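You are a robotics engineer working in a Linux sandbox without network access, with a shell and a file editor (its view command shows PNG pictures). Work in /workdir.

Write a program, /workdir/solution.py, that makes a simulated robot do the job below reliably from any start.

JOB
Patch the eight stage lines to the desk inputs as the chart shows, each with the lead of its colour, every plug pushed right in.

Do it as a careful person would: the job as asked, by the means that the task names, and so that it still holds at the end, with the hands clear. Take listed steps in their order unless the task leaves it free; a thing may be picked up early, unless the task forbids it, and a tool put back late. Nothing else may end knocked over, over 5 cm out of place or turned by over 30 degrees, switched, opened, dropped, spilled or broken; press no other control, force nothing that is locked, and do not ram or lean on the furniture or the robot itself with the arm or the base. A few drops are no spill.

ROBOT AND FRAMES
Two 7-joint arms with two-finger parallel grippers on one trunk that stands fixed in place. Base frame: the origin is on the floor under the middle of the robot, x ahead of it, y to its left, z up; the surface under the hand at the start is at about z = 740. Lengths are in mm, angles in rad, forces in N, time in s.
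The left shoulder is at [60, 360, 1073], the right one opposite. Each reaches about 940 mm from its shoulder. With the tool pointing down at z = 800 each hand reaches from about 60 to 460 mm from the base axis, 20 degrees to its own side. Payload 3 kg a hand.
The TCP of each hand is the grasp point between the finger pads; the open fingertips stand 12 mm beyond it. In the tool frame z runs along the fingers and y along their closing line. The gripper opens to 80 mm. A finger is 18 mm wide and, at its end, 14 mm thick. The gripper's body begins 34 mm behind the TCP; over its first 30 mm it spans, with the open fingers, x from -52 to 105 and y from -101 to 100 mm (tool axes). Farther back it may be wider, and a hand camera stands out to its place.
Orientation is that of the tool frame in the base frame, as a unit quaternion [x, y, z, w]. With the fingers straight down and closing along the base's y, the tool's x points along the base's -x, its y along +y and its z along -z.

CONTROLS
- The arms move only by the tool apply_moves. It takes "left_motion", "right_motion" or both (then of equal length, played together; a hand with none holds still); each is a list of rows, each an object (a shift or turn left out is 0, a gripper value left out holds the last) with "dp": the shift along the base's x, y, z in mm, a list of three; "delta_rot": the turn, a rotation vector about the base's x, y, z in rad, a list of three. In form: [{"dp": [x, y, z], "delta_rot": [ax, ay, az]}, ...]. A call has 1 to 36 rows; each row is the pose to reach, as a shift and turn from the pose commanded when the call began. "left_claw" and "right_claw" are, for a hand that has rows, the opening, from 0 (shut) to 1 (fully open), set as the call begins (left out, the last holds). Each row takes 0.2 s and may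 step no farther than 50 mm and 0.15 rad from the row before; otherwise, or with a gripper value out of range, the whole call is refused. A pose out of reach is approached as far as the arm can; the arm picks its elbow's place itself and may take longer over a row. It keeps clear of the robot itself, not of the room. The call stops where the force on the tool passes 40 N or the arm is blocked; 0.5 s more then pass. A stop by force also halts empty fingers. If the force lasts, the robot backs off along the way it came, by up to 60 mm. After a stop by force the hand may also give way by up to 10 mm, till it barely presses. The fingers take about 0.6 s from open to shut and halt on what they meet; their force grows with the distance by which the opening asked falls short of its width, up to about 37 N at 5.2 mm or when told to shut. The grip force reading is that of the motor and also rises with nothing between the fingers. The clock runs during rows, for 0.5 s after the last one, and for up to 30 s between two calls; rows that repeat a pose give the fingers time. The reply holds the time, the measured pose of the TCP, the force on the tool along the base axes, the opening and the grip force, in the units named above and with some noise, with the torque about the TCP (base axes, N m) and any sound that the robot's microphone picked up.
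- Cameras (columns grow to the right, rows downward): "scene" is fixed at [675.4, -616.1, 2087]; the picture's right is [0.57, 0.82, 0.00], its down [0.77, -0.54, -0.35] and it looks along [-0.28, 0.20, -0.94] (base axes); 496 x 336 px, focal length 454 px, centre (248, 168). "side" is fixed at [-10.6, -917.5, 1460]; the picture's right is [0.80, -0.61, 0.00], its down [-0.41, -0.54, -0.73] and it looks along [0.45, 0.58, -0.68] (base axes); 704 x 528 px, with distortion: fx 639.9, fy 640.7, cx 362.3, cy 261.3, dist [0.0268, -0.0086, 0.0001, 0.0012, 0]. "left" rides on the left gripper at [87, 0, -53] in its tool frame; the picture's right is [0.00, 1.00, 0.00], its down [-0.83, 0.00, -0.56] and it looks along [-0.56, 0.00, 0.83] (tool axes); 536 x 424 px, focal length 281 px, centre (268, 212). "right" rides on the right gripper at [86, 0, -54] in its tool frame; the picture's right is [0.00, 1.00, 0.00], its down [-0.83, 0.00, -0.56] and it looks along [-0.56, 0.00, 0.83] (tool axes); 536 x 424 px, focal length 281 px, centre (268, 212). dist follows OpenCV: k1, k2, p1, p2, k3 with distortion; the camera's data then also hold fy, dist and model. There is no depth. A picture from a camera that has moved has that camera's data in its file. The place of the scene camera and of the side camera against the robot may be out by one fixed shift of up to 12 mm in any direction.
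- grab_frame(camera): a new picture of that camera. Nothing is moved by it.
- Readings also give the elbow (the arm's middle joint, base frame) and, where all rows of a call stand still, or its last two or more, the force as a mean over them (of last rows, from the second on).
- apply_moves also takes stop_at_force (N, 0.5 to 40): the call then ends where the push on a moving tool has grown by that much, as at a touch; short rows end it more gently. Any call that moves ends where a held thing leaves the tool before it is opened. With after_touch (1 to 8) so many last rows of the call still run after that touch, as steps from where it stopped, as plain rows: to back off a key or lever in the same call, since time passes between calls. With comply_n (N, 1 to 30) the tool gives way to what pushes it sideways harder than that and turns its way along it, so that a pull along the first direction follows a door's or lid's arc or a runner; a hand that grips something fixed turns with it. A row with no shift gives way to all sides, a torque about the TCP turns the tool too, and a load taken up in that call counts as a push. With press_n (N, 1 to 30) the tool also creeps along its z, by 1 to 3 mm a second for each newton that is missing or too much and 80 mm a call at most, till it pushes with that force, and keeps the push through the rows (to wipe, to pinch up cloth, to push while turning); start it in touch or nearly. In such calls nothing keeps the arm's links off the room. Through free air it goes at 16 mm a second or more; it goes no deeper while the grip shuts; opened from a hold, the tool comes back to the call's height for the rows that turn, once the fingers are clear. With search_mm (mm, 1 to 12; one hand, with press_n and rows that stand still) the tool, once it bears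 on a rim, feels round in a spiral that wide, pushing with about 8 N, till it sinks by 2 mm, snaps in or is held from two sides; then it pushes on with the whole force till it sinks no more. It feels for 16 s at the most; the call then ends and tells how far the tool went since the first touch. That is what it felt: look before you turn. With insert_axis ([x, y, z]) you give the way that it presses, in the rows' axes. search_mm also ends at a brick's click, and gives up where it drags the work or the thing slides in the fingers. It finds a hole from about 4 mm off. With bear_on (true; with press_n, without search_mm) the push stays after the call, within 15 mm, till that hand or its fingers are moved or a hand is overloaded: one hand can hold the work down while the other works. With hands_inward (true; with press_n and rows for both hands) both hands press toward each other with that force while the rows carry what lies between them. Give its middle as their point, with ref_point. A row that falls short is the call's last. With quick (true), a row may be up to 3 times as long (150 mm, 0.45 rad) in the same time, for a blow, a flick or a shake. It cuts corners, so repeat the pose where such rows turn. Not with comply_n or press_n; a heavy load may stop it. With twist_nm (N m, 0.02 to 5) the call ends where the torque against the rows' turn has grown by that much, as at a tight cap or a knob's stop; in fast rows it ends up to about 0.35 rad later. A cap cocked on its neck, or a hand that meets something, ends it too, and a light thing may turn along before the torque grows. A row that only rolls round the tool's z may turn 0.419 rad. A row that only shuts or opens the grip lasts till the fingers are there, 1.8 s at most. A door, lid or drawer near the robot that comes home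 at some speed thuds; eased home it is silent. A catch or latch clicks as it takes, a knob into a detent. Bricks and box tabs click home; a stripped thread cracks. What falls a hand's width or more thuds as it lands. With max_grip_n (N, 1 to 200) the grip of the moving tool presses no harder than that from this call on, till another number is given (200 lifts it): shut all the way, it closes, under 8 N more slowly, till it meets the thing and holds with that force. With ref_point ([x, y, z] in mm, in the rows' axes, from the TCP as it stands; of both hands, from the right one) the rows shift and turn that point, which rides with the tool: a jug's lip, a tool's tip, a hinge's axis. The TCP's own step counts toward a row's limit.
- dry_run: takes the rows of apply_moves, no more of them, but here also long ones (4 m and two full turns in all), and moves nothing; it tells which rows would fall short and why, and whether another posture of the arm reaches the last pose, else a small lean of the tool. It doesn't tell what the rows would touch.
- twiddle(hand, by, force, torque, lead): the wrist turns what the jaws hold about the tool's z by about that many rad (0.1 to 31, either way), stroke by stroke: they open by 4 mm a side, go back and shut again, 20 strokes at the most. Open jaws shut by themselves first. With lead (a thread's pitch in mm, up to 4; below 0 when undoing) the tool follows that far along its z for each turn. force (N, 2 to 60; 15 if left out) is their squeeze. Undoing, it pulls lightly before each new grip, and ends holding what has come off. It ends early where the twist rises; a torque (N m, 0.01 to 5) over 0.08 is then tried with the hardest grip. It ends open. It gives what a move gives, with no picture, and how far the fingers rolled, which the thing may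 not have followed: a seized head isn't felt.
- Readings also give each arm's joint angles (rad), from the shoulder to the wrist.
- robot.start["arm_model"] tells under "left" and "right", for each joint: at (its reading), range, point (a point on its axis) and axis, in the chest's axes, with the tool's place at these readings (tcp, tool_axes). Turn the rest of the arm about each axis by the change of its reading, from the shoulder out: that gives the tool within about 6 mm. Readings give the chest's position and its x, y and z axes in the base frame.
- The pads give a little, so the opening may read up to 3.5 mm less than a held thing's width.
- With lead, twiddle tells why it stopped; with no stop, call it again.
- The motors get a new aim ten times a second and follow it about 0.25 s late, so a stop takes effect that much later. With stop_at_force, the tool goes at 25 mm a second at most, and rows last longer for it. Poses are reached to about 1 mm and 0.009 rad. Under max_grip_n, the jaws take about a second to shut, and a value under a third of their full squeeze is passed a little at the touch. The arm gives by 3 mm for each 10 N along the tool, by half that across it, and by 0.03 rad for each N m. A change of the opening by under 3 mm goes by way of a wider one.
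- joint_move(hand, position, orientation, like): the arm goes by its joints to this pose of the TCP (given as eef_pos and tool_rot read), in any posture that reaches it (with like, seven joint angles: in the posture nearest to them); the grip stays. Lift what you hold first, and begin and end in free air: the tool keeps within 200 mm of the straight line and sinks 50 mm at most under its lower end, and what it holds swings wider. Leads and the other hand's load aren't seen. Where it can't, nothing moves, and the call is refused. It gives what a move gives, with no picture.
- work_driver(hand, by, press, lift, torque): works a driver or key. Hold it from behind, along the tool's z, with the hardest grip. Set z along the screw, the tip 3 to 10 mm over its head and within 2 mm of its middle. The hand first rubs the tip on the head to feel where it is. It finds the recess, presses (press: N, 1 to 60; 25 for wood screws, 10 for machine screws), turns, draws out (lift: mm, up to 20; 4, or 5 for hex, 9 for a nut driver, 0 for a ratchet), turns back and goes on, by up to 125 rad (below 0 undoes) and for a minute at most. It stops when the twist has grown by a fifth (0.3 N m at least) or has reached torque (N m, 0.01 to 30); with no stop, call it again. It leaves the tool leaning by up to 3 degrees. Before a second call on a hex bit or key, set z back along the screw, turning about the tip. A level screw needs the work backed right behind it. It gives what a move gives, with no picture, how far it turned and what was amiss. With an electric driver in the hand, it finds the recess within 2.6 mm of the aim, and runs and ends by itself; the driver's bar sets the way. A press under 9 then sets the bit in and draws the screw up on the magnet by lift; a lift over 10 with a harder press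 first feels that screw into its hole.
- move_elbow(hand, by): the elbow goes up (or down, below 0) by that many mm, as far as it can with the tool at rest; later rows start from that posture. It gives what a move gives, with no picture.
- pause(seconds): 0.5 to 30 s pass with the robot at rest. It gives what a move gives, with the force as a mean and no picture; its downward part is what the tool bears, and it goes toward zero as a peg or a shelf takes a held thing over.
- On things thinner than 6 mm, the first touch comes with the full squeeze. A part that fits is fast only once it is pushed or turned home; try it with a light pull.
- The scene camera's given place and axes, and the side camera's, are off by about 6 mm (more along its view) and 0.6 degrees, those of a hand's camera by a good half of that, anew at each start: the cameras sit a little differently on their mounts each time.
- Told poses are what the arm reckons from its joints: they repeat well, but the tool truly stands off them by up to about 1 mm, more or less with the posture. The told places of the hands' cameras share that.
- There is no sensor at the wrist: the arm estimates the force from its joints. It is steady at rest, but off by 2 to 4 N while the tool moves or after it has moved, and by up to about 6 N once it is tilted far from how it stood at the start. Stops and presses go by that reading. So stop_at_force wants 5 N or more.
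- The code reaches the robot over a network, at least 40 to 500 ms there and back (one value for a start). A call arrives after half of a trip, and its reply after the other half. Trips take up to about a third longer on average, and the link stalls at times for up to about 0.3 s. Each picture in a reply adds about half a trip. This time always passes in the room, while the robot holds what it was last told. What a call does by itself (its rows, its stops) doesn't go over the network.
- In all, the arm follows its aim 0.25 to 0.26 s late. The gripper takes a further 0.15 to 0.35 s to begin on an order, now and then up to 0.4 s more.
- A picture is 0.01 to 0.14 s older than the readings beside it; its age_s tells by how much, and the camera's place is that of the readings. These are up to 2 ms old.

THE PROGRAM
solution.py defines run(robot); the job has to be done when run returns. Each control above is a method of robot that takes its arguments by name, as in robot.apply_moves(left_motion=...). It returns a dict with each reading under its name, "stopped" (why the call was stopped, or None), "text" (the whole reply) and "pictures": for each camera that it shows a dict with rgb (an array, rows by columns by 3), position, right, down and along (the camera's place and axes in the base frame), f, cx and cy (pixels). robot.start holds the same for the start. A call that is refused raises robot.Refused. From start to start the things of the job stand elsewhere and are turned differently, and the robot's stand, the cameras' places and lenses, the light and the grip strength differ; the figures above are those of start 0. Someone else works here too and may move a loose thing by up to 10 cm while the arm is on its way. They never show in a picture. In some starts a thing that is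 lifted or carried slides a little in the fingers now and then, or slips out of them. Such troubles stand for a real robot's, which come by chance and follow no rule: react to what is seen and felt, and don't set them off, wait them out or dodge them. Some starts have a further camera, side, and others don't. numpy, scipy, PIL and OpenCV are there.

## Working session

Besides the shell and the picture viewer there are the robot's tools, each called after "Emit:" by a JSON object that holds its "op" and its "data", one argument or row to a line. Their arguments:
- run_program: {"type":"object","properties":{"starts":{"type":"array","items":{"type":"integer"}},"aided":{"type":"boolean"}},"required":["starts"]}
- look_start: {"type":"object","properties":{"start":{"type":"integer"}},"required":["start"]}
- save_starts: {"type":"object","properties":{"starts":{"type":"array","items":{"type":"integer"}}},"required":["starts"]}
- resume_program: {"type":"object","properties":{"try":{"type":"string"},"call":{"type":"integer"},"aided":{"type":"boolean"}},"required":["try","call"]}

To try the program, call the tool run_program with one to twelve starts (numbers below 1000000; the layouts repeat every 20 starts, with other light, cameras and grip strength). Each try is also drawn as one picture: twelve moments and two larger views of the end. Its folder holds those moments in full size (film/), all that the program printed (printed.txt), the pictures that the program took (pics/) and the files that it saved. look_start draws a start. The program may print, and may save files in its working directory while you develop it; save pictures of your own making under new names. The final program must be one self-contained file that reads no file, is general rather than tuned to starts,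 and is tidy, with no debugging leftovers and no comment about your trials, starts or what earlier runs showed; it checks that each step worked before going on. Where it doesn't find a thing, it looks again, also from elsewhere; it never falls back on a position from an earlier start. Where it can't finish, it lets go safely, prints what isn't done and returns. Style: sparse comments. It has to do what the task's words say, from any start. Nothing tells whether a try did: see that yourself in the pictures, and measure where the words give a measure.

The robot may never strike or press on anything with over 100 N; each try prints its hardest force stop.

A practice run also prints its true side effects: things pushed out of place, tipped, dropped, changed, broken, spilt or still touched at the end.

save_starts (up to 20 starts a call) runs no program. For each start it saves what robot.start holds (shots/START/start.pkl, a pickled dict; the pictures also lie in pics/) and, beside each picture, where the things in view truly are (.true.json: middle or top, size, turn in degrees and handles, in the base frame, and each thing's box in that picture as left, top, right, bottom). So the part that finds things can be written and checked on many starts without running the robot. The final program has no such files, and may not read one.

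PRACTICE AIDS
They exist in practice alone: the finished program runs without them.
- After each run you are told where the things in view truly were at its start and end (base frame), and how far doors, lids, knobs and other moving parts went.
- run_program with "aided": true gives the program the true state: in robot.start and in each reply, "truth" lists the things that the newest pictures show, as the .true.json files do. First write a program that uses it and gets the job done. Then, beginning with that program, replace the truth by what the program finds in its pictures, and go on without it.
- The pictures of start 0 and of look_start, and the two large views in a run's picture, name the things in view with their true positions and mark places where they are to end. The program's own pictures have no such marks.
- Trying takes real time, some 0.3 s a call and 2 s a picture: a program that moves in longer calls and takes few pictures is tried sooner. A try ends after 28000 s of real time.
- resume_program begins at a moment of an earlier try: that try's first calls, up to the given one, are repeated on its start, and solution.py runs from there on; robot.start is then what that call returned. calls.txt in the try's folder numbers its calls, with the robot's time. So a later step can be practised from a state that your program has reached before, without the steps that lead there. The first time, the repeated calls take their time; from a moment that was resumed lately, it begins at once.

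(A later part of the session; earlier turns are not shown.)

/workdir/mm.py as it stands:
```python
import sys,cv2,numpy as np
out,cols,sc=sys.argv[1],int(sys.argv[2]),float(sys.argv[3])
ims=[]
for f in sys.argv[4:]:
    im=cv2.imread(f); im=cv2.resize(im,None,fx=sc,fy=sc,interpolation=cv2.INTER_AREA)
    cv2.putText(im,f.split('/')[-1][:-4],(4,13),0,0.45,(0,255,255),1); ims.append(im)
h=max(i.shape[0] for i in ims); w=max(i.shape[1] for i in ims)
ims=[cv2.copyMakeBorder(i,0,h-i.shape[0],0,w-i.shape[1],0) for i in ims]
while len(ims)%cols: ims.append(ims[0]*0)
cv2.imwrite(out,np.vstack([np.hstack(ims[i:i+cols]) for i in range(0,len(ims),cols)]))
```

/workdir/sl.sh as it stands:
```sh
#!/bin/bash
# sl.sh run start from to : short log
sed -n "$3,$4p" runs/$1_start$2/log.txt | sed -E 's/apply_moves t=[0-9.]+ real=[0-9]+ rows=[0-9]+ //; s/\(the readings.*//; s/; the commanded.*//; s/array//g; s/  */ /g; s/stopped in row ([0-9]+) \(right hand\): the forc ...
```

```bash
cd /workdir; W=170 ./sl.sh 022 55 282 356; python3 mm.py tmp/o.png 3 0.95 runs/022_start55/n0{36,37,39,40,43,44,45,46,49,50,52,53}*.jpg
```

```text
n036_TROUBLE [] the plug does not find its jack
 #224 p=[30. -55.8 101.2] F=[-1.5, -0.6, -1.4] w=12.8
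 #225 p=[-124. -5.7 100.8] F=[-0.5, 0.4, -0.1] w=12.8
 #226 p=[-124.3 -5.2 21.5] F=[-1.8, -0.8, 0.9] w=12.8
 #227 p=[-124.7 -5.2 21. ] F=[-1.6, 0.3, 2.4] w=25.7
 #228 p=[-125.2 -5.7 170.8] F=[-1.4, -0.5, 0.4] w=25.7
 #229 p=[-89.9 127.4 170.5] F=[-1.3, -1.0, -0.3] w=79.9
 box 0.98 0.76 [0.7 -0.9 0. ] 0.05
n037_partner [('yellow', ([-105., -14., -27.]), 'hd', 109, 'sl', 23, 0.63)]
 #231 p=[-105.4 -18.1 170.8] F=[-0.3, -0.5, 0.7] w=41.9
 #232 p=[-105.8 -17.8 95.7] F=[0.5, -2.1, 1.2] w=41.9
n038_side []
 #234 p=[-105.8 -17.5 96. ] F=[-1.5, 0.1, 1.0] w=41.9
n039_pick [('yellow', ([-105., -14., -28.]), 'hd', 109, 'sl', 21, 0.62)]
 #236 dry every row is in reach
grip 6.0 [-105.9 -17.3 -19.7] [108.9 27.3 -21. 0. 2.5 21. ] 1
 #237 p=[-106.5 -16.9 -16.8] F=[-1.4, -2.4, 2.9] w=20.9 stop7 F
 #238 p=[-106.7 -16.6 -16.5] F=[-0.8, -0.7, 1.6] w=0.0
n040_TROUBLE [] no plug between the fingers
 #240 p=[-106.8 -16.6 -16.5] F=[0.3, -1.9, 1.1] w=25.9
 #241 p=[-106.5 -16.1 169.8] F=[-1.1, -0.8, 1.3] w=25.9
 #242 p=[-89.5 127.9 170.1] F=[-2.2, -2.3, 0.2] w=79.9
 box 0.98 0.75 [0.3 -1.2 0. ] 0.01
n041_partner [('yellow', ([-106., -35., -40.]), 'hd', 89, 'sl', 4, 0.69)]
 #244 p=[-107.5 -40.3 169.8] F=[-1.1, 1.3, -0.2] w=59.0
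 #245 p=[-108.1 -40.6 82.8] F=[-0.9, 0.2, 0.5] w=43.9
n042_side []
 #247 p=[-107.9 -40.8 83. ] F=[-0.8, -1.1, 1.1] w=43.0
n043_pick [('yellow', ([-106., -32., -37.]), 'hd', 89, 'sl', 9, 0.56)]
 #249 dry every row is in reach
grip 4.8 [-108.3 -37.7 -29.1] [89. 8.7 -14. 0. 2.8 21. ] 0
 #250 p=[-108.3 -37.3 -28.6] F=[-0.9, 0.1, 4.7] w=23.0
 #251 p=[-108.7 -37.7 -28.4] F=[0.4, -2.8, 4.5] w=16.4
n044_TROUBLE [] no plug between the fingers
 #253 p=[-109.3 -38. -28.2] F=[0.4, -0.9, 2.5] w=26.1
 #254 p=[-108.5 -37.3 169.5] F=[-1.3, 0.3, 1.6] w=26.1
PULL 4
 #255 p=[-28. 17.7 169.2] F=[-1.6, -2.4, 1.3] w=26.1
 #256 p=[-28.2 17.6 79.2] F=[-1.1, -0.8, 1.5] w=26.1
 #257 p=[-28.6 17.6 31.1] F=[-0.7, -0.3, 1.9] w=26.3
 #258 p=[-28.1 18. 31.3] F=[1.1, 0.9, 1.3] w=13.0
took 90 13.0
 #259 p=[-28.1 17.4 81.6] F=[-3.7, -0.1, 0.6] w=1.6 heard: pop
n045_TROUBLE [] no plug between the fingers
 #261 p=[-28.1 17.6 82.1] F=[-1.6, -1.5, 1.6] w=26.5
 #262 p=[-28.1 17.2 170. ] F=[-0.9, 0.8, 2.2] w=26.5
 #263 p=[-84.5 150.6 169.9] F=[-2.3, -0.9, -1.2] w=79.9
 box 0.91 0.71 [-0. -1. 0.] 0.1
n046_lead [('yellow', ([-104., -18., -41.]), 'hd', 65, 'sl', 0, 0.67)]
 #265 p=[-109. -24.7 169.7] F=[-1.4, 0.7, 1.0] w=41.9
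 #266 p=[-109.3 -24.3 83.4] F=[-1.4, -0.5, 1.1] w=41.9
n047_side []
 #268 p=[-108.9 -24.5 83.8] F=[-2.0, -1.5, 1.9] w=41.9
n048_pick [('yellow', ([-104., -18., -41.]), 'hd', 63, 'sl', 2, 0.62)]
 #270 dry every row is in reach
grip 8.9 [-108.8 -23.6 -31.9] [32.9 -10. -4. -30. 4.7 46. ] 0
 #271 p=[-108.9 -23.5 -31.6] F=[-0.8, -0.6, 1.8] w=46.1 stop5 F
 #272 p=[-109.3 -23. -31.5] F=[-2.1, -1.5, 2.1] w=18.5
n049_TROUBLE [] no plug between the fingers
 #274 p=[-109.3 -23.1 -31.4] F=[-2.2, -2.2, 0.9] w=25.6
 #275 p=[-109.3 -23. 169.6] F=[0.3, -0.2, -1.1] w=25.6
 #276 p=[-64.1 -18. 170.4] F=[-3.2, -0.4, 0.2] w=79.9
 box 1.0 0.76 [0.6 0.2 0. ] 0.13
n050_lead [('yellow', ([-100., -15., -41.]), 'hd', 65, 'sl', 3, 0.63)]
 #278 p=[-104.5 -19.6 169.7] F=[-1.3, -0.9, 1.9] w=65.0
 #279 p=[-104.7 -19.1 84.9] F=[0.1, 1.7, 2.2] w=42.5
n051_side []
 #281 p=[-105.1 -19. 85.2] F=[-0.5, -0.8, -0.3] w=42.5
n052_pick [('yellow', ([-100., -15., -41.]), 'hd', 66, 'sl', -1, 0.61)]
no grip Grip(cost=np.float64(15.677941100135612), pos=([354.1, -241. , 766.4]), rot=([[-0.4, -0.9, 0.2],
 [-0.9, 0.4, -0.1],
 [-0. , -0.2, -1. ]]), yaw=np.float64(65.76899002061026), tilt=np.float64(-0.804642836534699), roll=-14, skew=0, back=np.float64(6.327441023488788), opening=18)
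n053_TROUBLE [] the plug lies where the hand cannot grip it
 #284 p=[-104.6 -19. 85. ] F=[-1.9, -2.2, 0.8] w=25.9
 #285 p=[-104.9 -19.1 169.7] F=[-1.7, -1.2, -0.7] w=25.9
```

View /workdir/tmp/o.png

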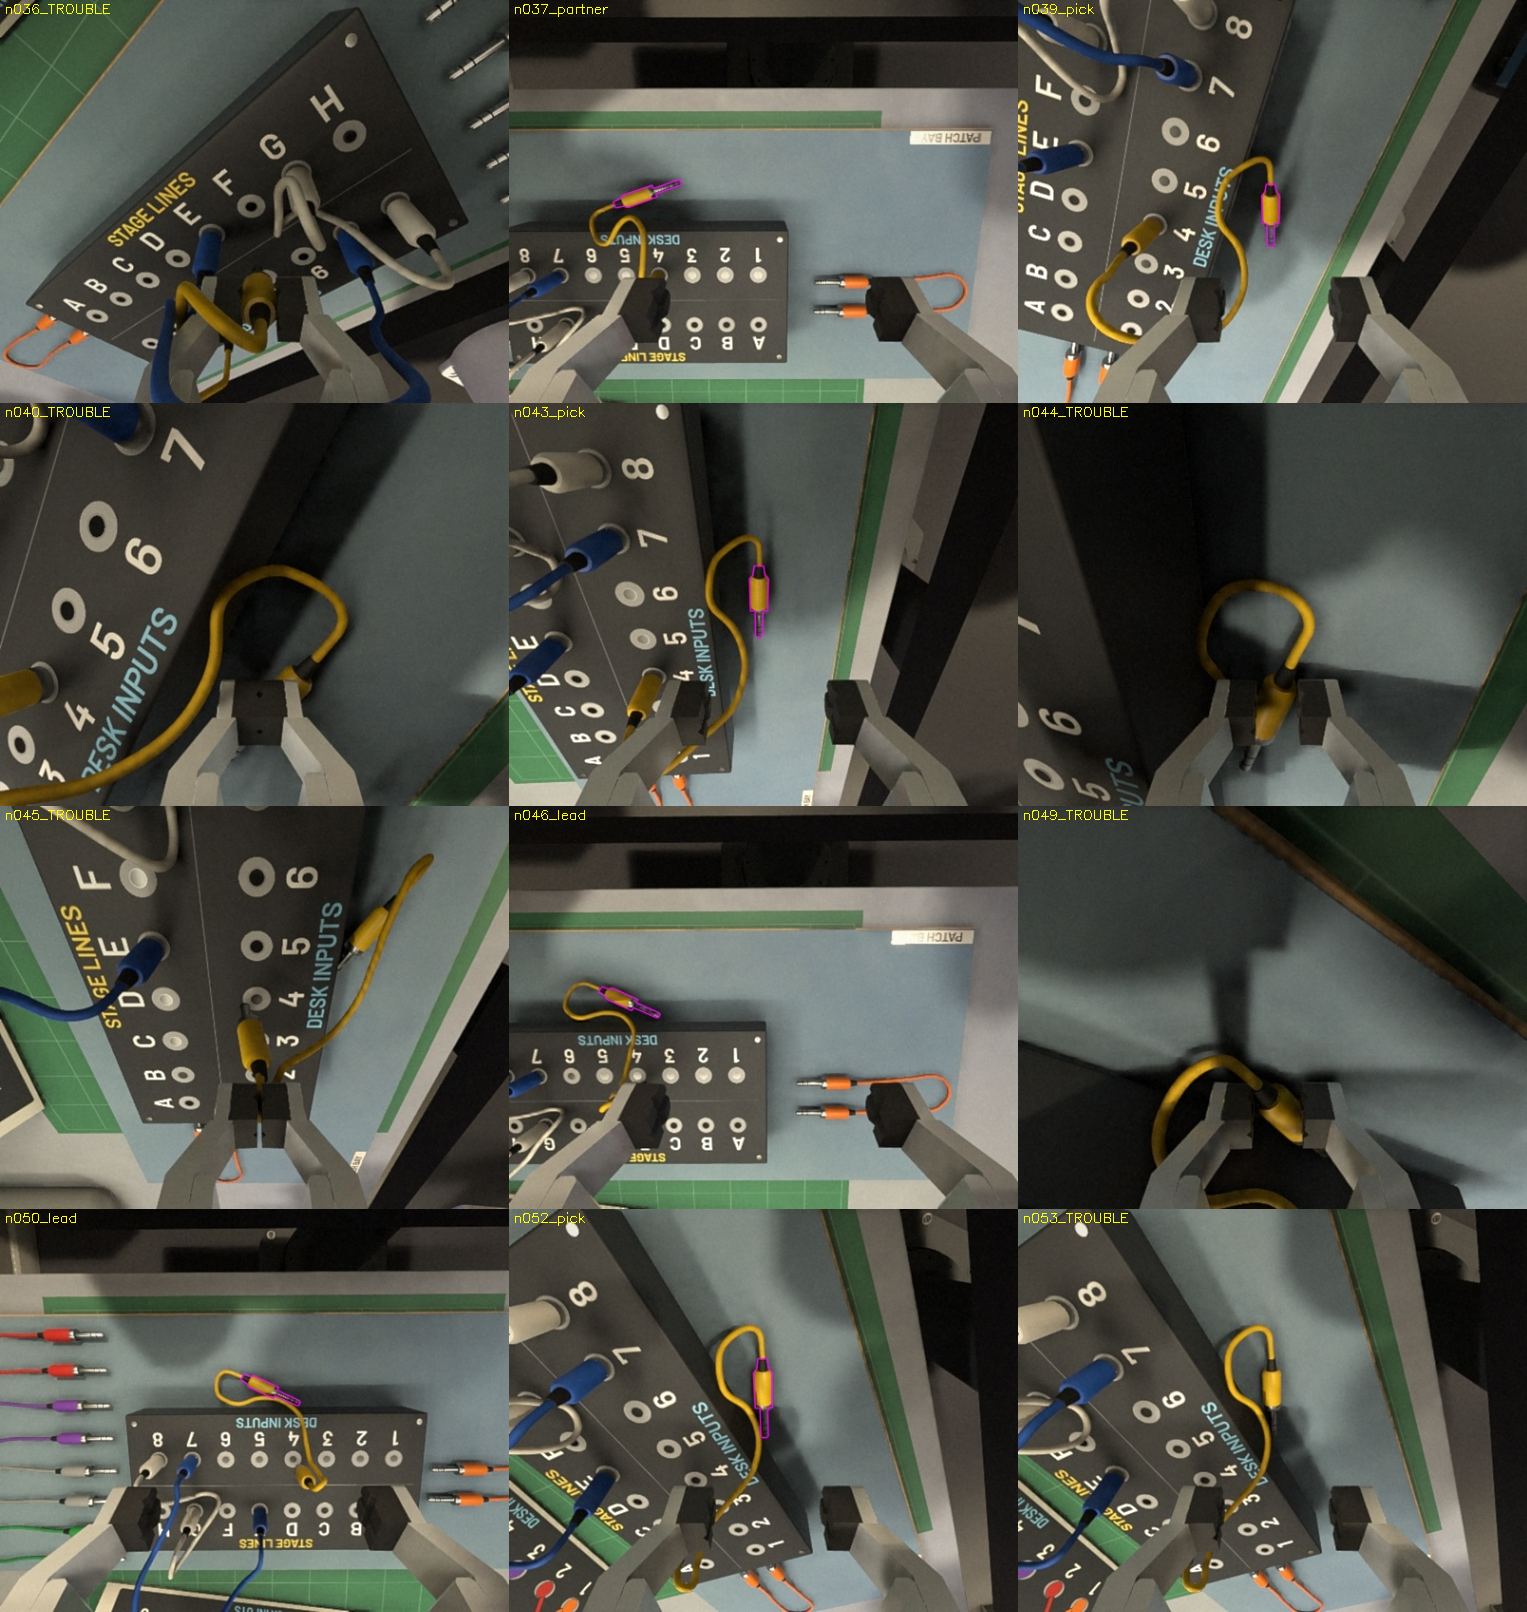

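```bash
cd /workdir; grep -h "_PRESS" runs/022_start*/log.txt | cut -c1-100 | awk '{print $3,$4,$5,$6,$7,$8,$9,$10}' | tr '\n' ';'; echo; tail -n 3 runs/02[012]_start*/printed.txt | grep -v "^$" | cut -c1-140 | grep -iE "==>|not done|eight" | paste - - | cut -c1-160; python3 - <<'EOF'
import re,glob,collections,numpy as np
D=collections.defaultdict(list)
for f in glob.glob('runs/02[012]_start*/log.txt'):
    for l in open(f):
        if re.match(r'n\d+_lead \[\(',l):
            m=re.findall(r"\('(\w+)'.*?'sl', -?\d+, ([\d.]+)\)",l); D[m[0][0]].append(float(m[0][1]))
for c,v in D.items(): print(c,len(v),sorted(v))
EOF
```

```text
C [28.9 57.5 58.7] [-1.1, 4.0, 8.7] ;G [ 37. -86.5 62.1] [3.3, -2.8, 7.7];4 [-21.5 21. 59.3] [4.5, 0.7, 9.0] ;5 [-22.7 -11.6 58.2] [2.7, 0.3, 6.3] ;8 [ -21.5 -113.7 59.6] [4.0, 1.0, 8.8];C [29.2 51.4 57.4] [-1.8, 0.4, 7.6] ;C [28.7 52.9 57.1] [-1.6, 1.3, 9.5] ;E [ 35.5 -13.3 58.6] [1.5, 1.3, 8.4];F [ 28.7 -56.2 58.1] [-4.8, -4.3, 10.4];G [ 37.3 -84.6 60.3] [2.8, -1.4, 8.0];H [ 32.5 -122.8 62.8] [-1.9, -6.3, 5.1];7 [-21. -79.3 59.2] [-1.3, 2.7, 6.4] ;8 [ -21.6 -113.9 58.1] [-2.6, 3.1, 9.7];D [33.7 23.1 60.1] [2.1, 4.1, 8.3] ;E [ 30.4 -18.3 57.2] [0.9, -3.9, 7.5];G [ 35.1 -86.7 64.8] [2.9, -2.5, 7.9];H [ 36.4 -117. 60. ] [1.8, 1.6,;3 [-24.7 56.3 57.9] [-0.5, 2.6, 8.2] ;5 [-27.4 -18.3 61.4] [-1.6, -3.4, 8.1] ;6 [-29.1 -51.4 65.4] [-6.6, -0.5, 9.0] ;7 [-20.9 -84.7 57.9] [3.5, -1.1, 8.4] ;8 [ -18.9 -115.5 58.9] [1.2, 3.9, 7.6];C [30.6 58.8 59.7] [-1.3, 5.3, 8.5] ;3 [-25.8 52.6 56.1] [-1.4, -1.5, 10.1] ;C [29.6 52.7 57.5] [-0.6, 1.4, 8.3] ;3 [-26.5 52.2 56.6] [-3.1, -0.9, 7.8] ;7 [-25.3 -85.3 57.5] [-2.4, -0.1, 6.1] ;8 [ -26.6 -118.9 57. ] [0.2, 0.5,;C [34.4 52.4 58.8] [1.3, 1.3, 7.6] ;D [32.9 23.8 58.7] [2.2, 4.6, 9.1] ;E [ 36.3 -14.3 61.7] [2.0, 2.8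, 6.6];F [ 34.4 -53. 65.7] [1.8, 0.7, 6.5];G [ 36.9 -83.8 59.2] [4.2, 2.2, 7.3];4 [-21. 20.2 58.7] [1.9, 1.1, 8.9] ;7 [-28. -81.1 58.5] [-5.5, 7.5, 8.5] ;
==> runs/020_start41/printed.txt <==	Not done: the blue lead.
==> runs/020_start42/printed.txt <==	All eight leads are patched.
==> runs/020_start45/printed.txt <==	All eight leads are patched.
==> runs/020_start46/printed.txt <==	All eight leads are patched.
==> runs/021_start48/printed.txt <==	All eight leads are patched.
==> runs/021_start49/printed.txt <==	All eight leads are patched.
==> runs/021_start50/printed.txt <==	All eight leads are patched.
==> runs/021_start51/printed.txt <==	All eight leads are patched.
==> runs/022_start52/printed.txt <==	Not done: the grey lead.
==> runs/022_start54/printed.txt <==	All eight leads are patched.
==> runs/022_start55/printed.txt <==	Not done: the yellow lead.
==> runs/022_start57/printed.txt <==	All eight leads are patched.
white 12 [0.61, 0.63, 0.65, 0.65, 0.66, 0.66, 0.66, 0.66, 0.67, 0.67, 0.69, 0.69]
blue 29 [0.53, 0.54, 0.54, 0.55, 0.55, 0.55, 0.55, 0.56, 0.56, 0.57, 0.57, 0.58, 0.58, 0.59, 0.6, 0.6, 0.6, 0.61, 0.61, 0.61, 0.61, 0.61, 0.61, 0.62, 0.62, 0.62, 0.62, 0.64, 0.65]
yellow 26 [0.42, 0.43, 0.45, 0.58, 0.6, 0.6, 0.61, 0.62, 0.63, 0.64, 0.64, 0.64, 0.64, 0.64, 0.64, 0.65, 0.65, 0.65, 0.65, 0.65, 0.65, 0.65, 0.65, 0.65, 0.67, 0.7]
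grey 35 [0.45, 0.46, 0.47, 0.47, 0.47, 0.47, 0.48, 0.48, 0.48, 0.49, 0.5, 0.51, 0.51, 0.52, 0.52, 0.52, 0.52, 0.52, 0.53, 0.53, 0.53, 0.53, 0.54, 0.54, 0.54, 0.55, 0.55, 0.55, 0.55, 0.56, 0.57, 0.57, 0.58, 0.59, 0.59]
green 17 [0.56, 0.59, 0.59, 0.59, 0.6, 0.6, 0.6, 0.6, 0.61, 0.61, 0.61, 0.61, 0.61, 0.61, 0.62, 0.62, 0.66]
purple 12 [0.59, 0.59, 0.6, 0.61, 0.61, 0.62, 0.62, 0.62, 0.62, 0.62, 0.63, 0.65]
red 12 [0.6, 0.62, 0.63, 0.63, 0.63, 0.64, 0.64, 0.64, 0.65, 0.66, 0.66, 0.67]
orange 12 [0.59, 0.61, 0.62, 0.62, 0.63, 0.64, 0.64, 0.64, 0.65, 0.65, 0.66, 0.66]
```

```bash
cd /workdir; ls runs/022_start55 | grep -v "^n" | head -20; ls runs/022_start55/*end*; ls runs/ | tail -20; python3 mm.py tmp/o.png 3 0.95 runs/022_start55/n*_end.jpg runs/022_start54/n*_end.jpg runs/022_start57/n*_end.jpg runs/022_start55/n{087,091,095,107,178,273}*.jpg
```

```text
calls.txt
film
film.png
log.txt
pics
printed.txt
solution.py
runs/022_start55/n361_end.jpg
runs/022_start55/n361_end.pkl
018_start20
018_start22
018_start24
018_start27
019_start20
019_start22
019_start24
019_start27
020_start41
020_start42
020_start45
020_start46
021_start48
021_start49
021_start50
021_start51
022_start52
022_start54
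022_start55
022_start57
```

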